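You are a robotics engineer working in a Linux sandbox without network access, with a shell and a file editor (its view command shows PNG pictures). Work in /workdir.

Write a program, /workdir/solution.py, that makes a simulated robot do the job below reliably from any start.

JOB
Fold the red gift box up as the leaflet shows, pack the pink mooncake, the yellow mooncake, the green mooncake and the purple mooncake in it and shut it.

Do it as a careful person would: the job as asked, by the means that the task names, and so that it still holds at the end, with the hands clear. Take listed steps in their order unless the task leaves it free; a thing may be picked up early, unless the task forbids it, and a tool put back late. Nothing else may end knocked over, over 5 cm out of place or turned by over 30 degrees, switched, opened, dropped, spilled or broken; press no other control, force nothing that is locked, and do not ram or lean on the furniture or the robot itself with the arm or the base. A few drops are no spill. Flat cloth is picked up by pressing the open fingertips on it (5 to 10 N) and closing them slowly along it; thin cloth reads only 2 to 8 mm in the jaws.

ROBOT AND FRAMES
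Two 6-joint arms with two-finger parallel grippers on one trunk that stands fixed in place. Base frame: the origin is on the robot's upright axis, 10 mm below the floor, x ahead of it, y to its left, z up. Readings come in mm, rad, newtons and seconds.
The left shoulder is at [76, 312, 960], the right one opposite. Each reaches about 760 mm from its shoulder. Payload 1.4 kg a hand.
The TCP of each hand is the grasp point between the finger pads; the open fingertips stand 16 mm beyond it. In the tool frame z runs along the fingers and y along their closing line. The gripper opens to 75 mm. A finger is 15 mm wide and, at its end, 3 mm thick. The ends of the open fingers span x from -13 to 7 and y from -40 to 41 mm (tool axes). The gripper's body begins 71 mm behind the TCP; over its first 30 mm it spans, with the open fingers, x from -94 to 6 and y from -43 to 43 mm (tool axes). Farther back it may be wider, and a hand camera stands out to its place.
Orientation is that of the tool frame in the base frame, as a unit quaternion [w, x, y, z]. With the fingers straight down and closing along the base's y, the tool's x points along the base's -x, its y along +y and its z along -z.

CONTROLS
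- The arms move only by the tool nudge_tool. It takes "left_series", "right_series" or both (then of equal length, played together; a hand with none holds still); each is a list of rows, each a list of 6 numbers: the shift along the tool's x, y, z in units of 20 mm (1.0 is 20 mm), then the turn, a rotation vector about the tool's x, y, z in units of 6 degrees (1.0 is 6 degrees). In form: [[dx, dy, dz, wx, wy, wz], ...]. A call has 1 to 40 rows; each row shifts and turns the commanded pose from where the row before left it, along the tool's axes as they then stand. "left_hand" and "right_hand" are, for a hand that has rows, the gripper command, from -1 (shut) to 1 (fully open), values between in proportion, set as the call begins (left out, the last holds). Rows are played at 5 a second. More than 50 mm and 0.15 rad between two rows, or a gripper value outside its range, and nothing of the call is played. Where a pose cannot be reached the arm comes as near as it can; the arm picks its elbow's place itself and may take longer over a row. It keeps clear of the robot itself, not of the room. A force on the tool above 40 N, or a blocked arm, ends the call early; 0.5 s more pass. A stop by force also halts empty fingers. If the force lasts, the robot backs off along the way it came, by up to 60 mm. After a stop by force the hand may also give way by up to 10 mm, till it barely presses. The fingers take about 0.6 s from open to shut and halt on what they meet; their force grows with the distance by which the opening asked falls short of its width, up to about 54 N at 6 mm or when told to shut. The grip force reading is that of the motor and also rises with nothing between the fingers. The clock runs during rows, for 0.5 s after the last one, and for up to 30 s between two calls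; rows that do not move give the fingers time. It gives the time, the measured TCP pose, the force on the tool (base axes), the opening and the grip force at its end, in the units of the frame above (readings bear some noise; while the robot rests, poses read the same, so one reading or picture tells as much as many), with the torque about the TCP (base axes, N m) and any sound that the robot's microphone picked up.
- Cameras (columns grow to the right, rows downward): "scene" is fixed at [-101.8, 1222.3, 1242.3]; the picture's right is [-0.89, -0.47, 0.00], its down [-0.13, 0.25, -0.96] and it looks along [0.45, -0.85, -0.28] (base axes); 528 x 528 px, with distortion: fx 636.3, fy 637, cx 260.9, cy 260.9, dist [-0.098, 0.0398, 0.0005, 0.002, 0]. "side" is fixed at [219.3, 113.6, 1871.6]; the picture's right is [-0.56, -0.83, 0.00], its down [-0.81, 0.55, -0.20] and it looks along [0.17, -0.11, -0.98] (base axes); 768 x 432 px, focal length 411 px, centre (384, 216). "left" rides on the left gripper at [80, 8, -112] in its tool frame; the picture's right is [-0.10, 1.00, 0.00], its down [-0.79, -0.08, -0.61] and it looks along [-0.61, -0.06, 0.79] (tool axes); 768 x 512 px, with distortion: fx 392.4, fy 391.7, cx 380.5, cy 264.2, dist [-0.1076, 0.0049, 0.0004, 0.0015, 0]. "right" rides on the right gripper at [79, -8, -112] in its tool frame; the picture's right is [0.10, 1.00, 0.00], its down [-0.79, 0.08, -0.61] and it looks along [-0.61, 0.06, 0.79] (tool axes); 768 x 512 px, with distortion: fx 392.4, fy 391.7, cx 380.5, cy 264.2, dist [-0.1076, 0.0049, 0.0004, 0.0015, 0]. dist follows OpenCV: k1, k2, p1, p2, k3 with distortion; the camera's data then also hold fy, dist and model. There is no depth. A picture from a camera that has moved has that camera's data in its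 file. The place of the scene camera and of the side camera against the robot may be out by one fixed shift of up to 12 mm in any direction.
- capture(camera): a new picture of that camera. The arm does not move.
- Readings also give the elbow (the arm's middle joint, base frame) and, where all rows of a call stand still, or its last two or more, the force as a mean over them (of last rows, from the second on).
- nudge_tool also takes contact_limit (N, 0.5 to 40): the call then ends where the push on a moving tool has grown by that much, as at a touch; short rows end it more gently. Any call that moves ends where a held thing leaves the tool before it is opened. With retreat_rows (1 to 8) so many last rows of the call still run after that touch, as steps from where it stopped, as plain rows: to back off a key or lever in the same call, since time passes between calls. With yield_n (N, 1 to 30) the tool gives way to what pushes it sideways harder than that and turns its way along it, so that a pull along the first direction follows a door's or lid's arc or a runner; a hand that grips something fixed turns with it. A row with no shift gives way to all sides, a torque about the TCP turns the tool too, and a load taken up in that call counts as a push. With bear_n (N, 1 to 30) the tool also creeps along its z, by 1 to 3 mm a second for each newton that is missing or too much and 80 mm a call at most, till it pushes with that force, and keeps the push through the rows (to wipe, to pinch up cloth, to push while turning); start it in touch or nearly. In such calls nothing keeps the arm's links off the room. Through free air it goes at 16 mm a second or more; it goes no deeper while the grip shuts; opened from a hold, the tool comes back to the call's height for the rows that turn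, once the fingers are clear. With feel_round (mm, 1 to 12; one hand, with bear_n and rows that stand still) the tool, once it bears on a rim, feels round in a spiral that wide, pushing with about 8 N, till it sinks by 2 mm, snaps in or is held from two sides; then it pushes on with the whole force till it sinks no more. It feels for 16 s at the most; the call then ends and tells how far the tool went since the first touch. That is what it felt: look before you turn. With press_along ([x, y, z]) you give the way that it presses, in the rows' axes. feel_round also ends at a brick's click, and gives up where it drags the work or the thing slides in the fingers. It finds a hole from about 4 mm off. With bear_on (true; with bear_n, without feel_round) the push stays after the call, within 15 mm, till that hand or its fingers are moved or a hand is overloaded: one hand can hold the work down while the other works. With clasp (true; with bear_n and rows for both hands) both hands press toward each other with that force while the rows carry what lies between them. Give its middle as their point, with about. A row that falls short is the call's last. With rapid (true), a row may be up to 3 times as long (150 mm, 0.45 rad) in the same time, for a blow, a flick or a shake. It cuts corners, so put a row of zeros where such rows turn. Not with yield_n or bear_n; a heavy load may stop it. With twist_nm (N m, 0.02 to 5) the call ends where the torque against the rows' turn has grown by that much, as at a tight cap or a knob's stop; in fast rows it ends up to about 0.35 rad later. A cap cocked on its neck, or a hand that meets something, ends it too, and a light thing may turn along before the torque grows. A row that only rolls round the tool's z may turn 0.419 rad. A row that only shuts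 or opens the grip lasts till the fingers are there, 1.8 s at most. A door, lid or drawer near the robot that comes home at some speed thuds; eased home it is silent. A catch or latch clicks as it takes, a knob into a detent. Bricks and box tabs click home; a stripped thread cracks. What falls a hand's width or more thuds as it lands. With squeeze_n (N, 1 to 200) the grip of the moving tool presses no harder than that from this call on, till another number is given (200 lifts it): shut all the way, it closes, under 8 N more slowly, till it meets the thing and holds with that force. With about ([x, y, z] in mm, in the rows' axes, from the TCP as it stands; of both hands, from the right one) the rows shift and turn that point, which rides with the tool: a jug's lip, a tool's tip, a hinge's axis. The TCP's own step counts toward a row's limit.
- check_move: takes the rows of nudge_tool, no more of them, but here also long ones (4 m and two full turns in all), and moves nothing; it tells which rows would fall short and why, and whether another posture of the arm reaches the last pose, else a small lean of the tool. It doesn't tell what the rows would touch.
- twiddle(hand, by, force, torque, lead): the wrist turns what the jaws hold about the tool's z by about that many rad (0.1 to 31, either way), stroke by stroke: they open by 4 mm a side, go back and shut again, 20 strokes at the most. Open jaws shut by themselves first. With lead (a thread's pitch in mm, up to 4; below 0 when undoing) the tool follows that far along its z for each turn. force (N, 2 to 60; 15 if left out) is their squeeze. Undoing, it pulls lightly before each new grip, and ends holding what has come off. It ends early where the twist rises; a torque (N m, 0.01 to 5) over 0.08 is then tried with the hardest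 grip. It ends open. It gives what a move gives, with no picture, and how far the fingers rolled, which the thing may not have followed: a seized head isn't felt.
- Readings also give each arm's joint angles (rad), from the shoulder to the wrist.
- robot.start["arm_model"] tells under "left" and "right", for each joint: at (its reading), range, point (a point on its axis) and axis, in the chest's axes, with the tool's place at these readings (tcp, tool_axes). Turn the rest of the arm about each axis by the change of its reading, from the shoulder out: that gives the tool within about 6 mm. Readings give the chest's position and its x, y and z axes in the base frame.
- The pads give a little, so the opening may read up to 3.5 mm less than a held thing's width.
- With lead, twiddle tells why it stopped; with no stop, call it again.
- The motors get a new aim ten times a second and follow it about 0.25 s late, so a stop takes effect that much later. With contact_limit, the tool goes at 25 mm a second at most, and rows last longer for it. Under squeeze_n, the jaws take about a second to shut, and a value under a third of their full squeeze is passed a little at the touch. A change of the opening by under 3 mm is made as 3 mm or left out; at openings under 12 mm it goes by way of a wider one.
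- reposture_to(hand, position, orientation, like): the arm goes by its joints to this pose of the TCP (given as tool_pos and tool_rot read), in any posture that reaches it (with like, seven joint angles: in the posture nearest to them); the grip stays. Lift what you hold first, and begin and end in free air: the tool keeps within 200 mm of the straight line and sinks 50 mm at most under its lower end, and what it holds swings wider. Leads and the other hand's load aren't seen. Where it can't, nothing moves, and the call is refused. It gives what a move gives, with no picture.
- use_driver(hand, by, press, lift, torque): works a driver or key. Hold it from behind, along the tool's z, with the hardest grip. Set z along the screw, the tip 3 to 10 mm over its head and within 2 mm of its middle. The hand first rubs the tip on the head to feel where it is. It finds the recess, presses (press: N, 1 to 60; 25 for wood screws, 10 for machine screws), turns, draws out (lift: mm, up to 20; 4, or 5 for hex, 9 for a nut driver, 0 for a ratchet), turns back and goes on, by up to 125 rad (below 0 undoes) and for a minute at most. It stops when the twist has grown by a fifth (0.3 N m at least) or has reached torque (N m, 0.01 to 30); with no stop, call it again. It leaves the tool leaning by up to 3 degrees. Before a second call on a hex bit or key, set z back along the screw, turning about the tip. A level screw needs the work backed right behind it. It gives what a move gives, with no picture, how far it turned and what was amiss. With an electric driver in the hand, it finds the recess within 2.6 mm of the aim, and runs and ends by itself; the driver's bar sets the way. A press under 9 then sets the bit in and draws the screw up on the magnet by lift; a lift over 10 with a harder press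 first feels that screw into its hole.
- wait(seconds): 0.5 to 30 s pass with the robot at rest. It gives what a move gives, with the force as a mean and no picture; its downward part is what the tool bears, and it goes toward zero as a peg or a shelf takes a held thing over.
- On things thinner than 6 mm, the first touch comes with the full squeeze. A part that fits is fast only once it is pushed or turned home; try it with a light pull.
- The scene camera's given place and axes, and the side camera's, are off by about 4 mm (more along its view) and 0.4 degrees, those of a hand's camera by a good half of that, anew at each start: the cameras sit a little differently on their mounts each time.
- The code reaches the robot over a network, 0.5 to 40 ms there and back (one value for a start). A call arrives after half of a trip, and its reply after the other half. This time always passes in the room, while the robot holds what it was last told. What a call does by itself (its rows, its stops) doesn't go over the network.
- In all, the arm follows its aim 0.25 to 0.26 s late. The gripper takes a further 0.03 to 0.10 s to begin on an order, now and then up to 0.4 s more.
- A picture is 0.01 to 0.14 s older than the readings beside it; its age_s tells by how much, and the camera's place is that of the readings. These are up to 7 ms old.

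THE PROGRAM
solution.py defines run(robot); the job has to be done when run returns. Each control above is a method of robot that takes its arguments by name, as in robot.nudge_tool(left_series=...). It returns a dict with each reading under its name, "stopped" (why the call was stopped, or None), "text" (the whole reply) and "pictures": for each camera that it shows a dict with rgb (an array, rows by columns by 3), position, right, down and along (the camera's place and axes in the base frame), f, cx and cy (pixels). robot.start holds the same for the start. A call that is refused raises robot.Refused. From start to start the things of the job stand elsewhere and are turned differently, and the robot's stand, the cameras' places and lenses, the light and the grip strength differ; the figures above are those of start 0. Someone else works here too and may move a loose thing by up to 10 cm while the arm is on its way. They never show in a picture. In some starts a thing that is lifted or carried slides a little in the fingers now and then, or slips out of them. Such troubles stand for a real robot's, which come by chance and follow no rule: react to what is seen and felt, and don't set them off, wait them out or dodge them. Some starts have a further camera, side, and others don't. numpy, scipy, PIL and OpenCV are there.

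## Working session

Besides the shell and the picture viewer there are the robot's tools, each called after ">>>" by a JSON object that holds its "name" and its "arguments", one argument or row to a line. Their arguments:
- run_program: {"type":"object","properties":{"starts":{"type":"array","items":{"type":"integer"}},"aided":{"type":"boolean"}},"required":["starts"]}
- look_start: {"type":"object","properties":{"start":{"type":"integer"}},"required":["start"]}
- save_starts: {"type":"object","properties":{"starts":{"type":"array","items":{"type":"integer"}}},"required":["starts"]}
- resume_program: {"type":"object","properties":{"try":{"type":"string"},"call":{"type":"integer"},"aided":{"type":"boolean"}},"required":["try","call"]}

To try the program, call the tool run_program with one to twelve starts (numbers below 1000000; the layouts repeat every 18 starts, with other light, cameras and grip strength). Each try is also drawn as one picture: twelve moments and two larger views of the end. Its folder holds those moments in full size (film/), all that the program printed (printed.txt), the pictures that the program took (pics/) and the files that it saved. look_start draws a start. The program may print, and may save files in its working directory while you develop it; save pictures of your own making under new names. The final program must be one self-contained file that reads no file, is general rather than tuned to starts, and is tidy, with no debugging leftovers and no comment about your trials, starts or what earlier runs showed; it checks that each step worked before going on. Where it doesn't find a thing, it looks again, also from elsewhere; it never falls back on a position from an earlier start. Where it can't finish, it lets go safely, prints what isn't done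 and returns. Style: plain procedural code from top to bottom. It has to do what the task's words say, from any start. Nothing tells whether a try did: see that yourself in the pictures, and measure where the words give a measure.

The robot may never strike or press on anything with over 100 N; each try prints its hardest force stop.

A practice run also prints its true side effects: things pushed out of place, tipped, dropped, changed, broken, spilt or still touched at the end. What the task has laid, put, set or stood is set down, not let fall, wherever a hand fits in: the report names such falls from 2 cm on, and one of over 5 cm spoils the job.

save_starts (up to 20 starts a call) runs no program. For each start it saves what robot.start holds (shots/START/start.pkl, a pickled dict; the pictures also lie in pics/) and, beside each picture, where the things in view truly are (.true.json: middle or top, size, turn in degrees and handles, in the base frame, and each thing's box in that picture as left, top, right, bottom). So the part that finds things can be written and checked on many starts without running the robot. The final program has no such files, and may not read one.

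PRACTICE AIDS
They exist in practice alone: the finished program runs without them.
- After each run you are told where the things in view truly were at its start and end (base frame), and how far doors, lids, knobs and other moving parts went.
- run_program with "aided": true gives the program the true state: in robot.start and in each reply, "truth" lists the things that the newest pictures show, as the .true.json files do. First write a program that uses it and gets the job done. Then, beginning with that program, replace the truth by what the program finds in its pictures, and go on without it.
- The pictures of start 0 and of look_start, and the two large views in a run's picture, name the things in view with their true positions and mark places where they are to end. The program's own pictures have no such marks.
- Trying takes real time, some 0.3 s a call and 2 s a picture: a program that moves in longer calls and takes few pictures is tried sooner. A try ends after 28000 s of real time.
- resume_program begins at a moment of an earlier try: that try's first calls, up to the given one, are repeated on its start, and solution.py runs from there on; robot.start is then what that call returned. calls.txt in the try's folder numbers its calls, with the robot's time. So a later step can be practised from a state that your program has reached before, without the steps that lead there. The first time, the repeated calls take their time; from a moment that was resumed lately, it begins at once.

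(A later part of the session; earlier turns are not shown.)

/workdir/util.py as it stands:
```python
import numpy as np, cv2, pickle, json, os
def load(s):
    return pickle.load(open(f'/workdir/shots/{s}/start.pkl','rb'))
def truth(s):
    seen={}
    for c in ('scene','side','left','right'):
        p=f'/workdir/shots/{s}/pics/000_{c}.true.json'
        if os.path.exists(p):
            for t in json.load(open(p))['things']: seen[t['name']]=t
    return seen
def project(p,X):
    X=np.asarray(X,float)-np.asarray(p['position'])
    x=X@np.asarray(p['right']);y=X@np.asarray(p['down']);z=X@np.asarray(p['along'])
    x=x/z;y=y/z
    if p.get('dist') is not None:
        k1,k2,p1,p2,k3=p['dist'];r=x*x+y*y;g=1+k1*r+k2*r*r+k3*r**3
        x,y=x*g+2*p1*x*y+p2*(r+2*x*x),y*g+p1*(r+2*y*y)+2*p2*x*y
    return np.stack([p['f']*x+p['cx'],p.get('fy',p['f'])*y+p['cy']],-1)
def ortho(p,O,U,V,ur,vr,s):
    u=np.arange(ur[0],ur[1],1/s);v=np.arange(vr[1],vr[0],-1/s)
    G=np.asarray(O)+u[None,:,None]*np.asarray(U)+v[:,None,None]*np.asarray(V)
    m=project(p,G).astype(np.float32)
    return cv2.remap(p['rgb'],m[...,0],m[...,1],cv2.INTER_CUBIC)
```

View /workdir/v/a.png

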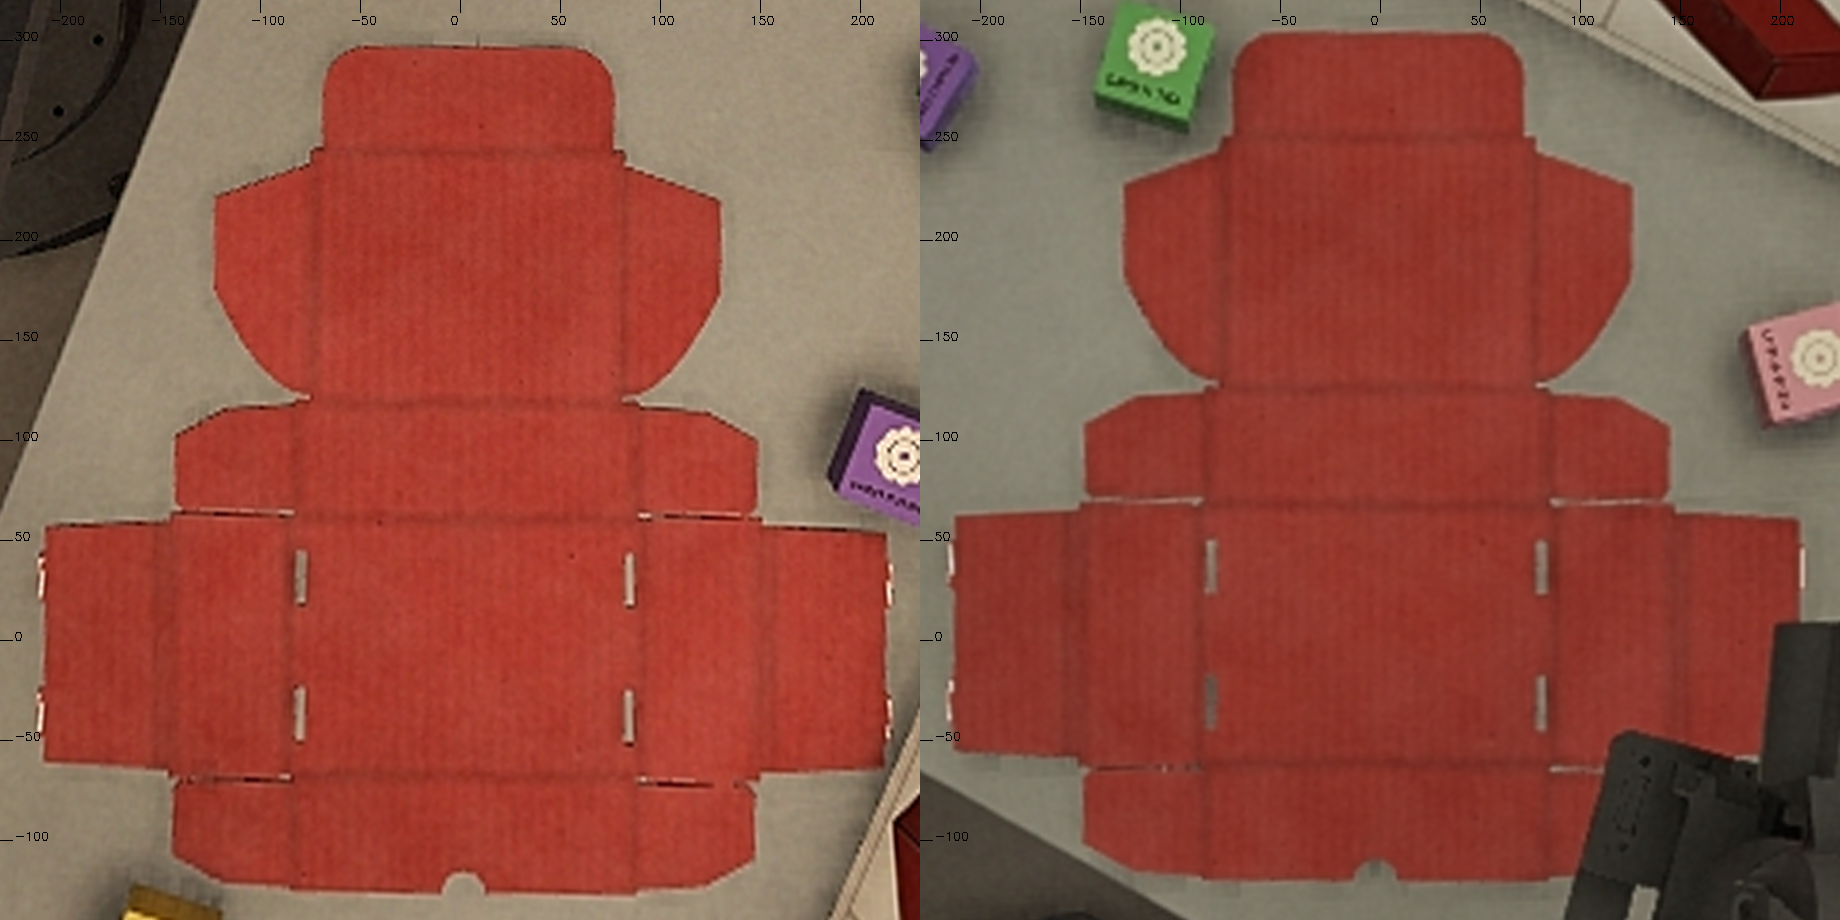

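View /workdir/v/b.png

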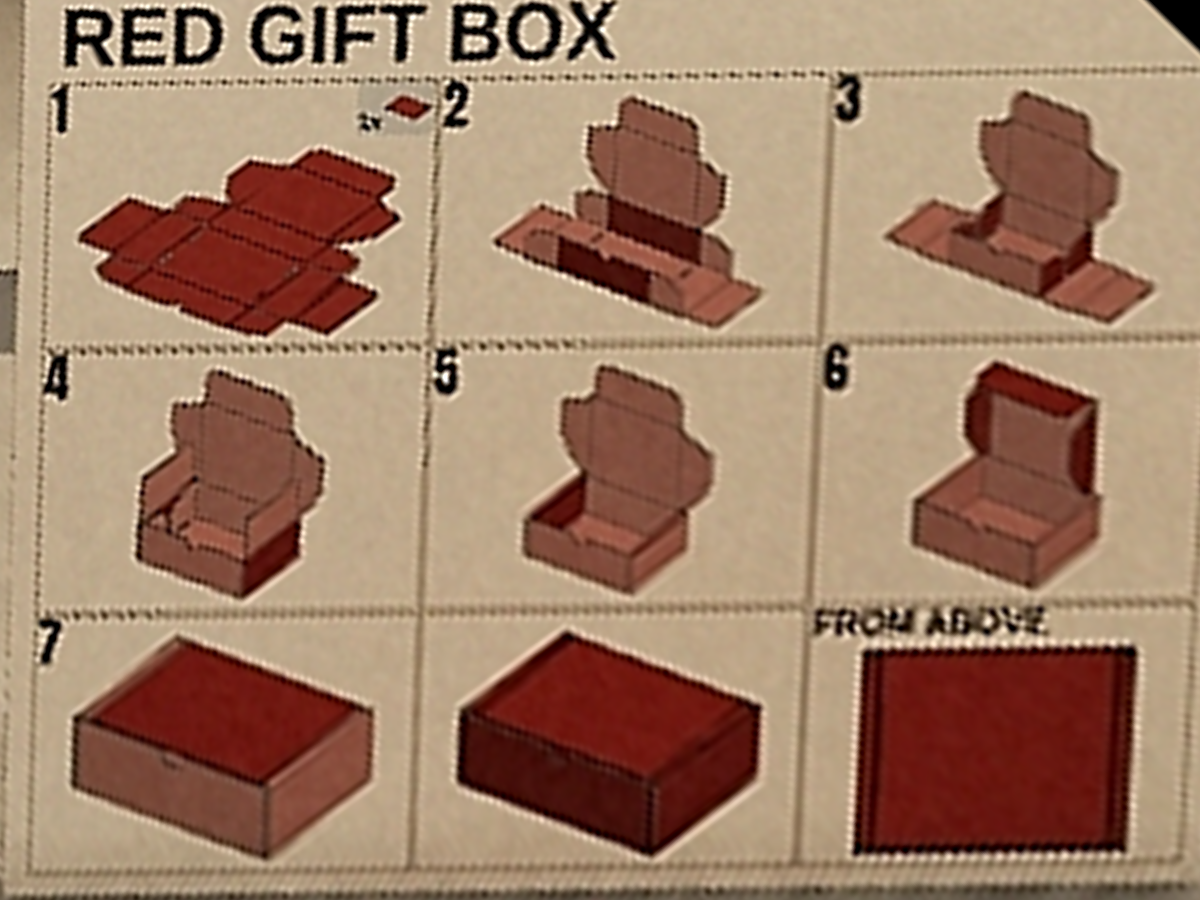

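```bash
cd /workdir; mkdir -p exp; cat > lib0.py <<'E'
import numpy as np, cv2, pickle, time
from scipy.spatial.transform import Rotation as Rot
np.set_printoptions(precision=2,suppress=True,linewidth=200)
S={}
def quat(q): return Rot.from_quat([q[1],q[2],q[3],q[0]]).as_matrix()
def read(h): return np.array(S['r'][h+'_tool_pos'],float),quat(S['r'][h+'_tool_rot'])
def rz(d): return Rot.from_euler('z',d,degrees=True).as_matrix()
def ry(d): return Rot.from_euler('y',d,degrees=True).as_matrix()
def rx(d): return Rot.from_euler('x',d,degrees=True).as_matrix()
DOWN=np.diag([-1.,1,-1])
def init(robot):
    S['robot']=robot;S['r']=robot.start;S['log']=[]
    for h in('left','right'): S[h]=read(h)
def keep(r,tag=''):
    S['log'].append(dict(r,tag=tag,cmd={h:S[h] for h in('left','right')}))
def dump(): pickle.dump(S['log'],open('log.pkl','wb'))
def rows(h,way,step,turn):
    p,R=S[h];out=[]
    for q,Q in way:
        q=np.asarray(q,float);w=Rot.from_matrix(R.T@Q).as_rotvec()
        n=max(1,int(np.ceil(max(np.linalg.norm(q-p)/step,np.linalg.norm(w)/turn))))
        d=(q-p)/n;dR=Rot.from_rotvec(w/n).as_matrix()
        for i in range(n):
            out.append(list(R.T@d/20)+list(np.degrees(w/n)/6));R=R@dR
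        p,R=q,Q
    S[h]=(p,R)
    return [[float(x) for x in r] for r in out]
def move(h,way,step=30,turn=.14,grip=None,hold=0,tag='',**kw):
    rr=rows(h,way,step,turn)+[[0.]*6]*hold
    if grip is not None: kw[h+'_hand']=grip
    for i in range(0,len(rr),40):
        S['r']=r=S['robot'].nudge_tool(**{h+'_series':rr[i:i+40]},**kw)
        keep(r,tag)
        if r['stopped']: break
    p,R=read(h)
    print(tag,h,'t',r['t'],'cmd',S[h][0],'err',p-S[h][0],np.degrees(Rot.from_matrix(R@S[h][1].T).as_rotvec()),'F',r[h+'_contact_force'],'gap',r[h+'_finger_gap'],r['stopped'] or '')
    return r
def snap(*cams,tag=''):
    for c in cams:
        r=S['robot'].capture(camera=c);keep(r,tag)
    return r
E
cat > exp/e1.py <<'E'
def run(robot):
    init(robot)
    t0=time.time()
    print([k for k in dir(robot) if not k.startswith('_')])
    r=move('right',[],hold=2);print(r['text'],list(r),list(r.get('pictures',{})))
    move('right',[],hold=2)
    move('left',[([250,400,960],DOWN)])
    move('right',[([300,-300,900],DOWN)])
    move('right',[],hold=2)
    move('right',[],hold=2)
    move('right',[([300,-100,900],DOWN)])
    move('right',[([300,-300,900],DOWN)])
    move('right',[([300,-300,850],DOWN)])
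    move('right',[([300,-300,900],DOWN)])
    move('right',[([400,-300,900],DOWN)])
    move('right',[([300,-300,900],DOWN)])
    c=robot.start['pictures']['scene']
    a=np.degrees(np.arctan2(c['along'][1],c['along'][0]))
    P=c['position']+c['along']*400-[0,0,50]
    print(a,P)
    for g in (1,-1):
        for yaw in (a,a-45,a-90,a-135,a-180):
            move('right',[(P,rz(yaw)@DOWN)],grip=g,hold=2)
            r=snap('scene')
        snap('right')
        move('right',[(P,rz(a-90)@DOWN)])
    print(r['text'],list(r),r.get('truth'))
    print(robot.check_move(right_series=[[0,0,-10,0,0,0]]))
    print(time.time()-t0)
    dump()
E
cat lib0.py exp/e1.py > solution.py
```

```text
(no output)
```

>>> {"name": "run_program", "arguments": {
  "starts": [2],
  "aided": true
}}

```text
start 2: the program ran to its end; ended at 45 s after 37 calls; force stops 0; side effects: none; picture: runs/002_start2/film.png
truly, at the start (base frame, mm): red gift box middle [308.0, 19.0, 747.0], turned -83.0 degrees; pink mooncake middle [507.0, -232.0, 758.0], turned -104.0 degrees; red gift box inside top [312.0, 19.0, 749.0], turned -83.0 degrees; yellow mooncake middle [612.0, -121.0, 758.0], turned -147.0 degrees; green mooncake middle [393.0, 332.0, 758.0], turned -173.0 degrees; purple mooncake middle [520.0, 343.0, 758.0], turned 131.0 degrees; red gift box right wall top middle [326.0, -130.0, 747.0], turned to 0.0 degrees (shut 90.0, open 0.0); red gift box right outer wall middle [322.0, -98.0, 747.0], turned to 0.0 degrees (shut 90.0, open 0.0); red gift box right inner wall middle [330.0, -161.0, 747.0], turned to 0.0 degrees (shut 90.0, open 0.0); red gift box left inner wall middle [285.0, 199.0, 747.0], turned to 0.0 degrees (shut 90.0, open 0.0); red gift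 box left wall top middle [289.0, 168.0, 747.0], turned to 0.0 degrees (shut 90.0, open 0.0); red gift box right front ear middle [231.0, -105.0, 747.0], turned to -0.0 degrees (shut 90.0, open 0.0); red gift box left back ear middle [385.0, 143.0, 747.0], turned to 0.0 degrees (shut 90.0, open 0.0); red gift box left outer wall middle [293.0, 136.0, 747.0], turned to 0.0 degrees (shut 90.0, open 0.0); red gift box right back ear middle [413.0, -82.0, 747.0], turned to 0.0 degrees (shut 90.0, open 0.0); red gift box front wall middle [216.0, 7.0, 747.0], turned to 0.0 degrees (shut 90.0, open 0.0)
truly, at the end (base frame, mm): red gift box middle [308.0, 19.0, 747.0], turned -83.0 degrees; pink mooncake middle [507.0, -232.0, 758.0], turned -104.0 degrees; red gift box inside top [312.0, 19.0, 749.0], turned -83.0 degrees; yellow mooncake middle [612.0, -121.0, 758.0], turned -147.0 degrees; green mooncake middle [393.0, 332.0, 758.0], turned -173.0 degrees; purple mooncake middle [520.0, 343.0, 758.0], turned 131.0 degrees; red gift box left inner wall middle [285.0, 199.0, 747.0], turned to 0.0 degrees (shut 90.0, open 0.0); red gift box right inner wall middle [330.0, -161.0, 747.0], turned to 0.0 degrees (shut 90.0, open 0.0); red gift box left wall top middle [289.0, 168.0, 747.0], turned to 0.0 degrees (shut 90.0, open 0.0); red gift box right front ear middle [231.0, -105.0, 747.0], turned to -0.0 degrees (shut 90.0, open 0.0); red gift box right wall top middle [326.0, -130.0, 747.0], turned to 0.0 degrees (shut 90.0, open 0.0); red gift box left outer wall middle [293.0, 136.0, 747.0], turned to 0.0 degrees (shut 90.0, open 0.0); red gift box right outer wall middle [322.0, -98.0, 747.0], turned to 0.0 degrees (shut 90.0, open 0.0); red gift box left front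 ear middle [203.0, 120.0, 747.0], turned to -0.0 degrees (shut 90.0, open 0.0); red gift box left back ear middle [385.0, 143.0, 747.0], turned to 0.0 degrees (shut 90.0, open 0.0); red gift box right back ear middle [413.0, -82.0, 747.0], turned to 0.0 degrees (shut 90.0, open 0.0)
truly, parts that move: red gift box right wall top turns from 90 (shut) to 0 (open) degrees: 0 at the start, 0 to 0 on the way, 0 at the end; red gift box right outer wall turns from 90 (shut) to 0 (open) degrees: 0 at the start, 0 to 0 on the way, 0 at the end; red gift box right inner wall turns from 90 (shut) to 0 (open) degrees: 0 at the start, 0 to 0 on the way, 0 at the end; red gift box left inner wall turns from 90 (shut) to 0 (open) degrees: 0 at the start, 0 to 0 on the way, 0 at the end; red gift box left wall top turns from 90 (shut) to 0 (open) degrees: 0 at the start, 0 to 0 on the way, 0 at the end; red gift box right front ear turns from 90 (shut) to 0 (open) degrees: -0 at the start, -0 to -0 on the way, -0 at the end; red gift box left back ear turns from 90 (shut) to 0 (open) degrees: 0 at the start, 0 to 0 on the way, 0 at the end; red gift box left outer wall turns from 90 (shut) to 0 (open) degrees: 0 at the start, 0 to 0 on the way, 0 at the end
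0, 'tilt': 0, 'foot_top_z': [746.0, 770.0]}, {'name': 'green mooncake', 'centre': [393.0, 332.0, 758.0], 'size': [48.0, 48.0, 24.0], 'yaw': -173.0, 'tilt': 0, 'foot_top_z': [746.0, 770.0]}, {'name': 'purple mooncake', 'centre': [520.0, 343.0, 758.0], 'size': [48.0, 48.0, 24.0], 'yaw': 131.0, 'tilt': 0, 'foot_top_z': [746.0, 770.0]}, {'name': 'red gift box left inner wall', 'centre': [285.0, 199.0, 747.0], 'handles': [[283.0, 220.0, 747.0]], 'moves': 'turns', 'axis': [0.99, 0.12, 0.0], 'pivot': [289.0, 171.0, 747.0], 'now': 0.0, 'shut_open': [90.0, 0.0]}, {'name': 'red gift box right inner wall', 'centre': [330.0, -161.0, 747.0], 'handles': [[333.0, -182.0, 747.0]], 'moves': 'turns', 'axis': [-0.99, -0.12, 0.0], 'pivot': [327.0, -133.0, 747.0], 'now': 0.0, 'shut_open': [90.0, 0.0]}, {'name': 'red gift box left wall top', 'centre': [289.0, 168.0, 747.0], 'moves': 'turns', 'axis': [0.99, 0.12, 0.0], 'pivot': [290.0, 164.0, 747.0], 'now': 0.0, 'shut_open': [90.0, 0.0]}, {'name': 'red gift box right front ear', 'centre': [231.0, -105.0, 747.0], 'handles': [[238.0, -128.0, 747.0]], 'moves': 'turns', 'axis': [-0.99, -0.12, 0.0], 'pivot': [225.0, -77.0, 747.0], 'now': -0.0, 'shut_open': [90.0, 0.0]}, {'name': 'red gift box right wall top', 'centre': [326.0, -130.0, 747.0], 'moves': 'turns', 'axis': [-0.99, -0.12, 0.0], 'pivot': [326.0, -126.0, 747.0], 'now': 0.0, 'shut_open': [90.0, 0.0]}, {'name': 'red gift box left outer wall', 'centre': [293.0, 136.0, 747.0], 'moves': 'turns', 'axis': [0.99, 0.12, 0.0], 'pivot': [297.0, 107.0, 747.0], 'now': 0.0, 'shut_open': [90.0, 0.0]}, {'name': 'red gift box right outer wall', 'centre': [322.0, -98.0, 747.0], 'moves': 'turns', 'axis': [-0.99, -0.12, 0.0], 'pivot': [319.0, -69.0, 747.0], 'now': 0.0, 'shut_open': [90.0, 0.0]}, {'name': 'red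 gift box left front ear', 'centre': [203.0, 120.0, 747.0], 'handles': [[204.0, 144.0, 747.0]], 'moves': 'turns', 'axis': [0.99, 0.12, 0.0], 'pivot': [204.0, 92.0, 747.0], 'now': -0.0, 'shut_open': [90.0, 0.0]}, {'name': 'red gift box left back ear', 'centre': [385.0, 143.0, 747.0], 'handles': [[378.0, 166.0, 747.0]], 'moves': 'turns', 'axis': [0.99, 0.12, 0.0], 'pivot': [390.0, 115.0, 747.0], 'now': 0.0, 'shut_open': [90.0, 0.0]}, {'name': 'red gift box right back ear', 'centre': [413.0, -82.0, 747.0], 'handles': [[412.0, -106.0, 747.0]], 'moves': 'turns', 'axis': [-0.99, -0.12, 0.0], 'pivot': [411.0, -54.0, 747.0], 'now': 0.0, 'shut_open': [90.0, 0.0]}], 'pictures': {}}
34.64222049713135
```

```bash
cd /workdir; ls runs/002_start2 runs/002_start2/*/ ; cut -c1-420 runs/002_start2/printed.txt; head -5 runs/002_start2/calls.txt
```

```text
runs/002_start2:
calls.txt
film
film.png
log.pkl
pics
printed.txt
solution.py

runs/002_start2/film/:
00_0s.png
01_6s.png
02_19s.png
03_19s.png
04_21s.png
05_25s.png
06_27s.png
07_34s.png
08_36s.png
09_38s.png
10_42s.png
11_45s.png

runs/002_start2/pics/:
000_left.json
000_left.png
000_right.json
000_right.png
000_scene.json
000_scene.png
000_side.json
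000_side.png
017_scene.json
017_scene.png
019_scene.json
019_scene.png
021_scene.json
021_scene.png
023_scene.json
023_scene.png
025_scene.json
025_scene.png
026_right.json
026_right.png
030_scene.json
030_scene.png
032_scene.json
032_scene.png
034_scene.json
034_scene.png
036_scene.json
036_scene.png
038_scene.json
038_scene.png
039_right.json
039_right.png
['Refused', 'start']
 right t 0.9 cmd [ 311.1 -113.   956.9] err [0.1 0.2 0. ] [ 0.   -0.    0.11] F [0.0, -0.1, -0.2] gap 75.0 
t: 0.9
left_tool_pos: [338.5, 205.8, 956.8]
left_tool_rot: [0.003, 0.001, 1.0, 0.001]
left_contact_force: [0.0, 0.6, 0.3]
left_mean force: [-0.14, -0.02, 0.2]
left_wrist_torque: [0.04, -0.02, -0.02]
left_finger_gap: 75.0
left_gripper_force: 0.1
left_joint angles: [0.286, 0.241, 0.0, 1.644, 1.25, 1.574, 0.284]
left_elbow: [139.9, 276.9, 1215.8]
right_tool_pos: [311.2, -112.8, 956.9]
right_tool_rot: [-0.003, -0.006, 1.0, 0.006]
right_contact_force: [0.0, -0.1, -0.2]
right_mean force: [-0.12, 0.06, -0.01]
right_wrist_torque: [-0.02, -0.02, 0.0]
right_finger_gap: 75.0
right_gripper_force: 0.0
right_joint angles: [0.56, 0.298, 0.0, 1.574, 1.267, 1.559, 0.548]
right_elbow: [142.9, -248.0, 1212.1]
right joints allow a turn about the tool's z of: [1.396, -2.793]
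chest position: [0.0, -0.1, 960.0]
chest axes: [[1.0, 0.0, 0.0], [0.0, 1.0, 0.0], [0.0, 0.0, 1.0]] ['stopped', 'text', 't', 'left_tool_pos', 'left_tool_rot', 'left_contact_force', 'left_mean force', 'left_wrist_torque', 'left_finger_gap', 'left_gripper_force', 'left_joint angles', 'left_elbow', 'right_tool_pos', 'right_tool_rot', 'right_contact_force', 'right_mean force', 'right_wrist_torque', 'right_finger_gap', 'right_gripper_force', 'right_joint an
 right t 1.9 cmd [ 311.1 -113.   956.9] err [0.1 0.2 0. ] [ 0.   -0.    0.11] F [0.1, 0.2, 0.5] gap 75.0 
 left t 4.0 cmd [250. 400. 960.] err [ 1.2 -0.1 -0.8] [0.69 0.57 1.49] F [1.9, 0.8, 0.9] gap 75.0 
 right t 5.9 cmd [ 300. -300.  900.] err [-0.9  3.5 -0.4] [-0.23  1.37 -1.49] F [2.2, 0.7, 0.4] gap 75.0 
 right t 6.8 cmd [ 300. -300.  900.] err [ 1.3  1.5 -1.6] [-0.11  0.8  -0.11] F [2.2, 0.2, 0.0] gap 75.0 
 right t 7.7 cmd [ 300. -300.  900.] err [ 1.3  1.5 -1.6] [-0.11  0.8  -0.11] F [2.5, -0.1, 0.3] gap 75.0 
 right t 9.6 cmd [ 300. -100.  900.] err [-0.8 -2.4  0.4] [ 1.15 -0.46  1.72] F [-1.8, -1.6, -0.1] gap 75.0 
 right t 11.5 cmd [ 300. -300.  900.] err [ 2.3  2.9 -1.4] [-0.23  0.8  -1.6 ] F [3.1, 0.7, 0.0] gap 75.0 
 right t 12.4 cmd [ 300. -300.  850.] err [-3.   0.7  6.8] [-0.11  0.8   0.  ] F [-0.1, 0.9, 0.5] gap 75.0 
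 right t 13.3 cmd [ 300. -300.  900.] err [ 4.   0.5 -7.5] [-0.11 -0.57  0.  ] F [-0.6, 0.8, 0.1] gap 75.0 
 right t 14.6 cmd [ 400. -300.  900.] err [1.7 0.2 1.1] [-0.11 -1.6   0.  ] F [-1.9, 0.4, -0.7] gap 75.0 
 right t 16.0 cmd [ 300. -300.  900.] err [ 0.6  0.6 -1.1] [-0.11  1.15  0.  ] F [1.8, 0.6, 0.4] gap 75.0 
69.37551759216073 [ 209.28 -368.64  941.62]
 right t 18.8 cmd [ 209.28 -368.64  941.62] err [ 5.92 -0.96  1.68] [-0.46 -0.74 -0.41] F [2.0, 0.6, 1.0] gap 75.0 
 right t 20.9 cmd [ 209.28 -368.64  941.62] err [-4.68  0.14 -2.22] [-0.35  1.1   1.17] F [-1.8, 1.1, 0.0] gap 75.0 
 right t 23.0 cmd [ 209.28 -368.64  941.62] err [-6.38  1.74 -2.52] [-0.25  1.21  1.29] F [-1.7, 0.5, -0.9] gap 75.0 
 right t 25.1 cmd [ 209.28 -368.64  941.62] err [ 1.62 -2.46 -0.82] [-0.55  0.63  1.36] F [1.8, -1.1, 0.6] gap 75.0 
 right t 27.3 cmd [ 209.28 -368.64  941.62] err [ 3.62 -3.46  0.68] [-0.92 -0.08  1.57] F [2.3, -0.3, 1.0] gap 75.0 
 right t 30.2 cmd [ 209.28 -368.64  941.62] err [-6.28  1.34 -3.22] [ 0.23  1.24 -3.03] F [-2.3, -0.1, -1.4] gap 75.0 
 right t 33.5 cmd [ 209.28 -368.64  941.62] err [ 4.12 -1.66  1.08] [-0.21 -0.7  -1.14] F [1.9, -0.7, 0.5] gap 0.0 
 right t 35.6 cmd [ 209.28 -368.64  941.62] err [-4.88  1.84 -2.82] [0.12 1.08 1.28] F [-2.5, 1.7, -1.7] gap 0.0 
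 right t 37.8 cmd [ 209.28 -368.64  941.62] err [-5.98  2.84 -2.72] [0.11 1.26 1.4 ] F [-1.6, 2.0, -1.5] gap 0.0 
 right t 39.9 cmd [ 209.28 -368.64  941.62] err [ 1.52 -1.76 -1.42] [-0.2   0.54  1.46] F [1.0, 0.6, 0.0] gap 0.0 
 right t 42.0 cmd [ 209.28 -368.64  941.62] err [ 3.22 -4.16  0.48] [-0.95 -0.24  1.34] F [0.8, 0.4, 0.0] gap 0.0 
 right t 45.0 cmd [ 209.28 -368.64  941.62] err [-6.08  1.14 -2.62] [ 0.16  0.9  -2.92] F [-2.2, 0.5, -1.6] gap 0.0 
taken ['stopped', 'text', 'taken', 'truth', 'pictures'] [{'name': 'red gift box', 'centre': [308.0, 19.0, 747.0], 'size': [176.0, 128.0, 3.0], 'yaw': -83.0, 'tilt': 0, 'foot_top_z': [746.0, 749.0]}, {'name': 'pink mooncake', 'centre': [507.0, -232.0, 758.0], 'size': [48.0, 48.0, 24.0], 'yaw': -104.0, 'tilt': 0, 'foot_top_z': [746.0, 770.0]}, {'name': 'red gift box inside', 'top': [312.0, 19.0, 749.0], 'size': [132.0,
{'stopped': None, 'text': 'right hand would fall short: row 1 (row 1: joint 4 at its end (1 is at the shoulder); short by 114.0 mm and 0.0 rad; no clear posture reaches the last pose from here)', 'right hand would fall short': 'row 1 (row 1: joint 4 at its end (1 is at the shoulder); short by 114.0 mm and 0.0 rad; no clear posture reaches the last pose from here)', 'truth': [{'name': 'red gift box', 'centre': [308.0,
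34.64222049713135
1 0.9 s nudge_tool
2 1.9 s nudge_tool
3 4.0 s nudge_tool
4 5.9 s nudge_tool
5 6.8 s nudge_tool
```

View /workdir/runs/002_start2/film.png

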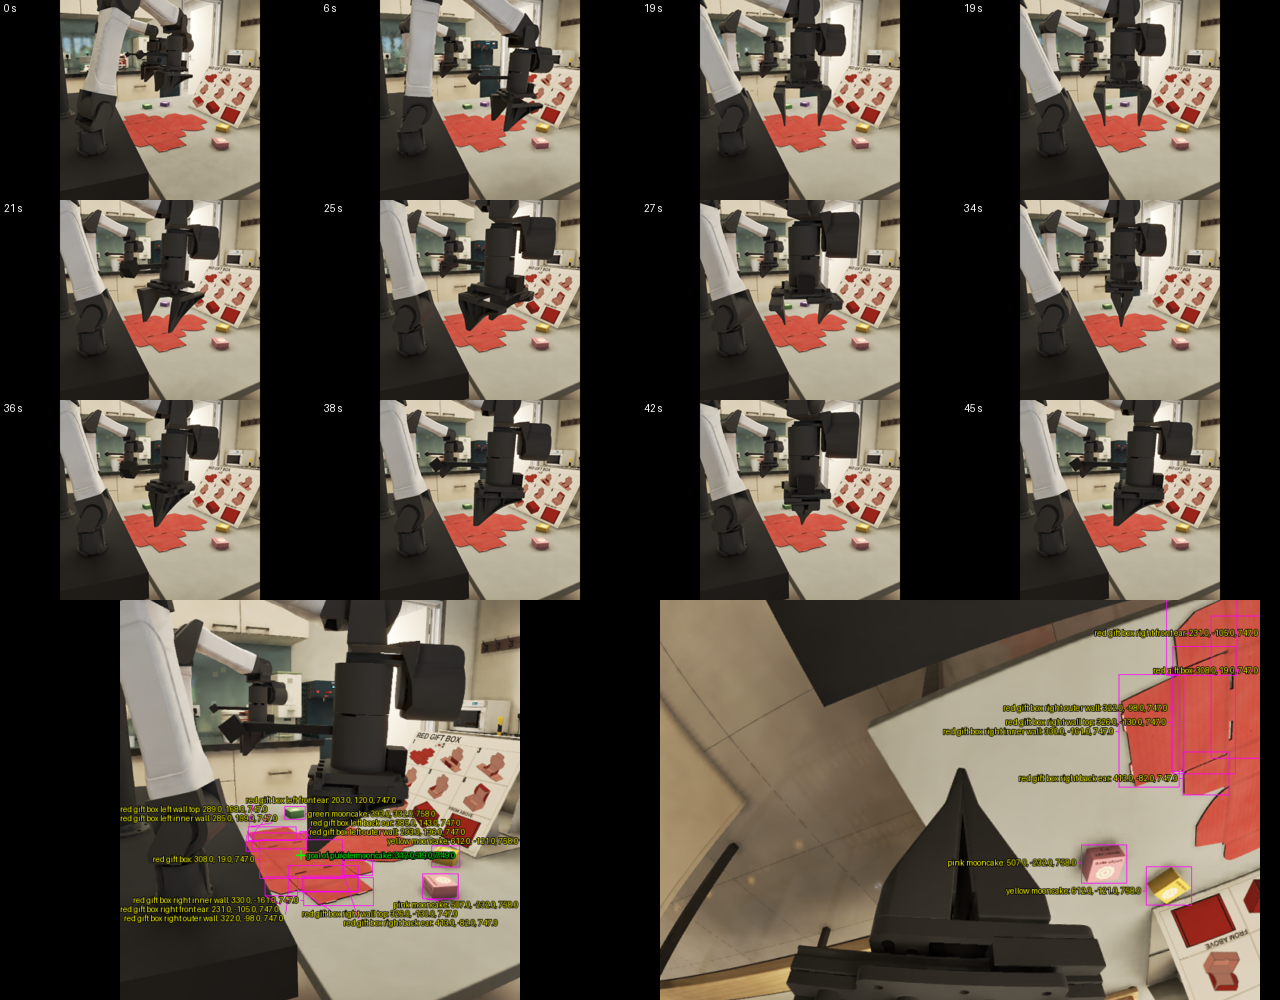

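```bash
cd /workdir; cat > t.py <<'E'
from util import *
from lib0 import quat
L=pickle.load(open('runs/002_start2/log.pkl','rb'))
sh=[]
for e in L:
    if 'right_tool_pos' in e: last=e
    elif 'scene' in e['pictures']: sh.append((last,e['pictures']['scene']))
ims=[]
for i,ax in ((0,1),(5,1),(7,0)):
    e,p=sh[i];R=quat(e['right_tool_rot']);O=np.array(e['right_tool_pos'])
    ur=(-70,70) if ax==1 else (-130,120)
    im=ortho(p,O,R[:,ax],-R[:,2],ur,(-30,220),3.6).copy()
    im=(255*(im/255.)**.5).astype(np.uint8)
    for x in range(-120,121,20):
        u=int((x-ur[0])*3.6);cv2.line(im,(u,0),(u,2000),(0,200,255) if x else (255,255,0),1);cv2.putText(im,str(x),(u-10,890),0,.45,(0,0,0))
    for y in range(-20,221,20):
        v=int((220-y)*3.6);cv2.line(im,(0,v),(2000,v),(0,200,255) if y else (255,255,0));cv2.putText(im,str(-y),(4,v),0,.45,(0,0,255))
    ims.append(im)
cv2.imwrite('v/a.png',np.hstack(ims)[...,::-1])
E
python3 t.py
```

```text
(no output)
```

View /workdir/v/a.png

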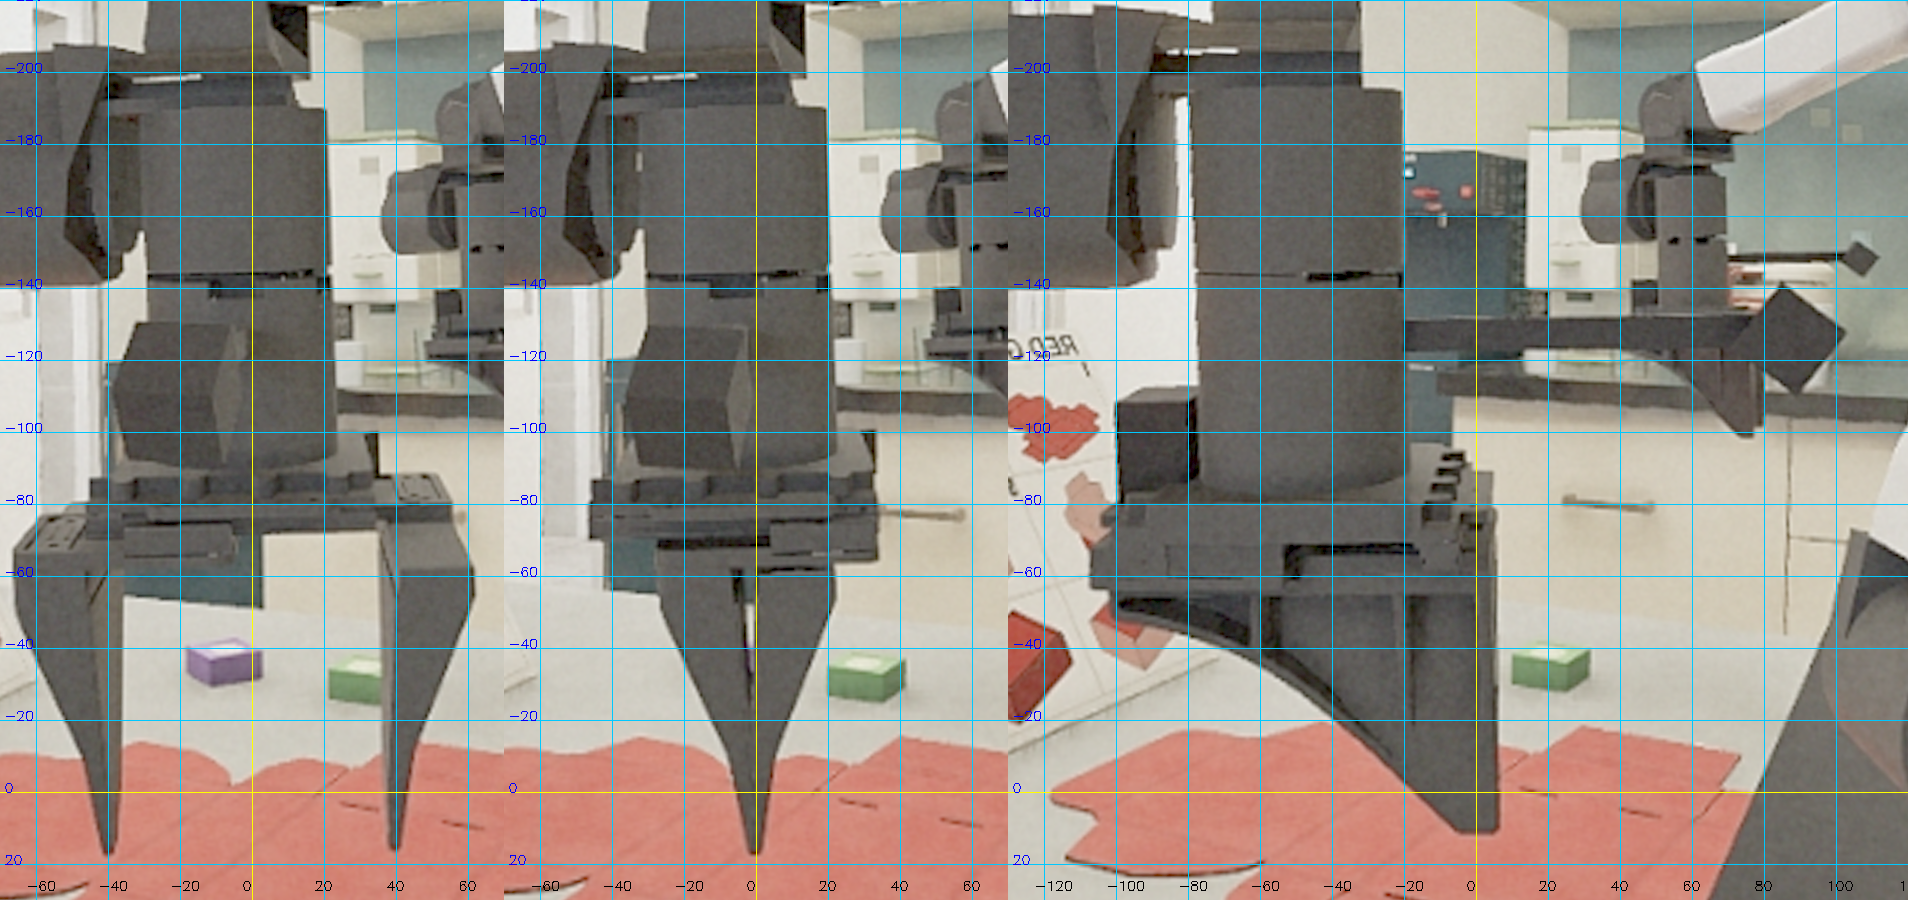

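```bash
cd /workdir; python3 - <<'E'
s=open('lib0.py').read()
s=s.replace("def keep(","""def say(*a):
    with open('out.txt','a') as f: print(*a,file=f)
def short(n): return ''.join(w[0] for w in n.replace('red gift box ','').split()).upper()
def state(r=None):
    r=r or S['r'];o=[]
    for t in r.get('truth',[]):
        if t['name']=='red gift box': o.append('B%s y%d t%d'%([int(x) for x in t['centre']],t['yaw'],t['tilt']))
        if 'now' in t and abs(t['now'])>0: o.append('%s=%d'%(short(t['name']),t['now']))
    return ' '.join(sorted(o))
def keep(""")
s=s.replace("""    print(tag,h,'t',r['t'],'cmd',S[h][0],'err',p-S[h][0],np.degrees(Rot.from_matrix(R@S[h][1].T).as_rotvec()),'F',r[h+'_contact_force'],'gap',r[h+'_finger_gap'],r['stopped'] or '')""",
"""    say(len(S['log']),tag,h[0],'cmd',S[h][0].round(),'err',(p-S[h][0]).round(1),np.degrees(Rot.from_matrix(R@S[h][1].T).as_rotvec()).round(1),'F',r[h+'_contact_force'],'g',r[h+'_finger_gap'],r['stopped'] or '',[l for l in r['text'].split('\\n') if 'sound' in l or 'heard' in l] or '',state())""")
open('lib0.py','w').write(s)
E
cat > exp/e2.py <<'E'
def run(robot):
    init(robot)
    t=[t for t in robot.start['truth'] if t['name']=='red gift box'][0]
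    B=rz(t['yaw']);O=np.array(t['centre'][:2]+[t['foot_top_z'][0]])
    say([x['name'] for x in robot.start['truth']])
    def P(u,v,z,R): return (O+B@np.array([u,v,z])-R[:,2]*16,R)
    D=rz(t['yaw']+90)@DOWN
    RL=rz(t['yaw']+90)@rx(-25)@DOWN
    RR=rz(t['yaw']+90)@rx(35)@DOWN
    move('right',[P(235,0,120,RR),P(235,0,25,RR)],grip=-1,hold=2)
    move('left',[P(-50,0,100,RL),P(-50,0,25,RL)],grip=-1,hold=2)
    for z in (15,10,5,0,-5,-10,-15,-20): move('left',[P(-50,0,z,RL)],hold=1,tag=z)
    for z in (15,10,5,0,-5,-10): move('right',[P(235,0,z,RR)],hold=1,tag=z)
    snap('right','left','scene')
    for u in (225,215,210,205,200): move('right',[P(u,0,-7,RR)],hold=1,tag=u)
    snap('right','scene')
    for u,z in ((198,0),(196,6),(194,12),(192,20),(188,30),(180,40),(160,40),(140,35),(120,35),(100,35),(85,35)): move('right',[P(u,0,z,RR)],step=5,hold=1,tag=(u,z))
    snap('right','scene')
    for u,z in ((100,35),(130,35),(160,35)): move('right',[P(u,0,z,RR)],step=5,hold=1,tag=(u,z))
    move('right',[P(240,0,40,RR)],hold=1)
    move('right',[],hold=20)
    snap('scene')
    dump()
E
cat lib0.py exp/e2.py > solution.py
```

```text
(no output)
```

>>> {"name": "run_program", "arguments": {
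  "starts": [2],
  "aided": true
}}

```text
start 2: the program ran to its end; ended at 49 s after 45 calls; force stops 0; side effects: giftbox is still touched; picture: runs/003_start2/film.png
truly, at the start (base frame, mm): red gift box middle [308.0, 19.0, 747.0], turned -83.0 degrees; pink mooncake middle [507.0, -232.0, 758.0], turned -104.0 degrees; red gift box inside top [312.0, 19.0, 749.0], turned -83.0 degrees; yellow mooncake middle [612.0, -121.0, 758.0], turned -147.0 degrees; green mooncake middle [393.0, 332.0, 758.0], turned -173.0 degrees; purple mooncake middle [520.0, 343.0, 758.0], turned 131.0 degrees; red gift box right wall top middle [326.0, -130.0, 747.0], turned to 0.0 degrees (shut 90.0, open 0.0); red gift box right outer wall middle [322.0, -98.0, 747.0], turned to 0.0 degrees (shut 90.0, open 0.0); red gift box right inner wall middle [330.0, -161.0, 747.0], turned to 0.0 degrees (shut 90.0, open 0.0); red gift box left inner wall middle [285.0, 199.0, 747.0], turned to 0.0 degrees (shut 90.0, open 0.0); red gift box left wall top middle [289.0, 168.0, 747.0], turned to 0.0 degrees (shut 90.0, open 0.0); red gift box right front ear middle [231.0, -105.0, 747.0], turned to -0.0 degrees (shut 90.0, open 0.0); red gift box left back ear middle [385.0, 143.0, 747.0], turned to 0.0 degrees (shut 90.0, open 0.0); red gift box left outer wall middle [293.0, 136.0, 747.0], turned to 0.0 degrees (shut 90.0, open 0.0); red gift box right back ear middle [413.0, -82.0, 747.0], turned to 0.0 degrees (shut 90.0, open 0.0); red gift box front wall middle [216.0, 7.0, 747.0], turned to 0.0 degrees (shut 90.0, open 0.0)
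truly, at the end (base frame, mm): red gift box middle [308.0, 9.0, 747.0], turned -83.0 degrees; pink mooncake middle [507.0, -232.0, 758.0], turned -104.0 degrees; red gift box inside top [312.0, 9.0, 749.0], turned -83.0 degrees; yellow mooncake middle [612.0, -121.0, 758.0], turned -147.0 degrees; purple mooncake middle [520.0, 343.0, 758.0], turned 131.0 degrees; red gift box left outer wall middle [293.0, 125.0, 747.0], turned to 0.0 degrees (shut 90.0, open 0.0); red gift box right inner wall middle [331.0, -172.0, 747.0], turned to -0.0 degrees (shut 90.0, open 0.0); red gift box left wall top middle [289.0, 157.0, 747.0], turned to -0.0 degrees (shut 90.0, open 0.0); red gift box left back ear middle [385.0, 133.0, 747.0], turned to 0.0 degrees (shut 90.0, open 0.0); red gift box back wall middle [400.0, 21.0, 747.0], turned to 0.0 degrees (shut 90.0, open 0.0); red gift box right wall top middle [327.0, -140.0, 747.0], turned to 0.0 degrees (shut 90.0, open 0.0); red gift box left front ear middle [203.0, 110.0, 747.0], turned to 0.0 degrees (shut 90.0, open 0.0); red gift box left inner wall middle [285.0, 189.0, 747.0], turned to -0.0 degrees (shut 90.0, open 0.0); red gift box front wall middle [216.0, -3.0, 747.0], turned to 0.0 degrees (shut 90.0, open 0.0); red gift box right outer wall middle [323.0, -108.0, 747.0], turned to 0.0 degrees (shut 90.0, open 0.0); red gift box right back ear middle [414.0, -92.0, 747.0], turned to 0.0 degrees (shut 90.0, open 0.0)
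truly, parts that move: red gift box right wall top turns from 90 (shut) to 0 (open) degrees: 0 at the start, 0 to 0 on the way, 0 at the end; red gift box right outer wall turns from 90 (shut) to 0 (open) degrees: 0 at the start, 0 to 0 on the way, 0 at the end; red gift box right inner wall turns from 90 (shut) to 0 (open) degrees: 0 at the start, 0 to 0 on the way, -0 at the end; red gift box left inner wall turns from 90 (shut) to 0 (open) degrees: 0 at the start, 0 to 0 on the way, -0 at the end; red gift box left wall top turns from 90 (shut) to 0 (open) degrees: 0 at the start, 0 to 0 on the way, -0 at the end; red gift box right front ear turns from 90 (shut) to 0 (open) degrees: -0 at the start, -0 to -0 on the way, 0 at the end; red gift box left back ear turns from 90 (shut) to 0 (open) degrees: 0 at the start, 0 to 0 on the way, 0 at the end; red gift box left outer wall turns from 90 (shut) to 0 (open) degrees: 0 at the start, 0 to 0 on the way, 0 at the end
```

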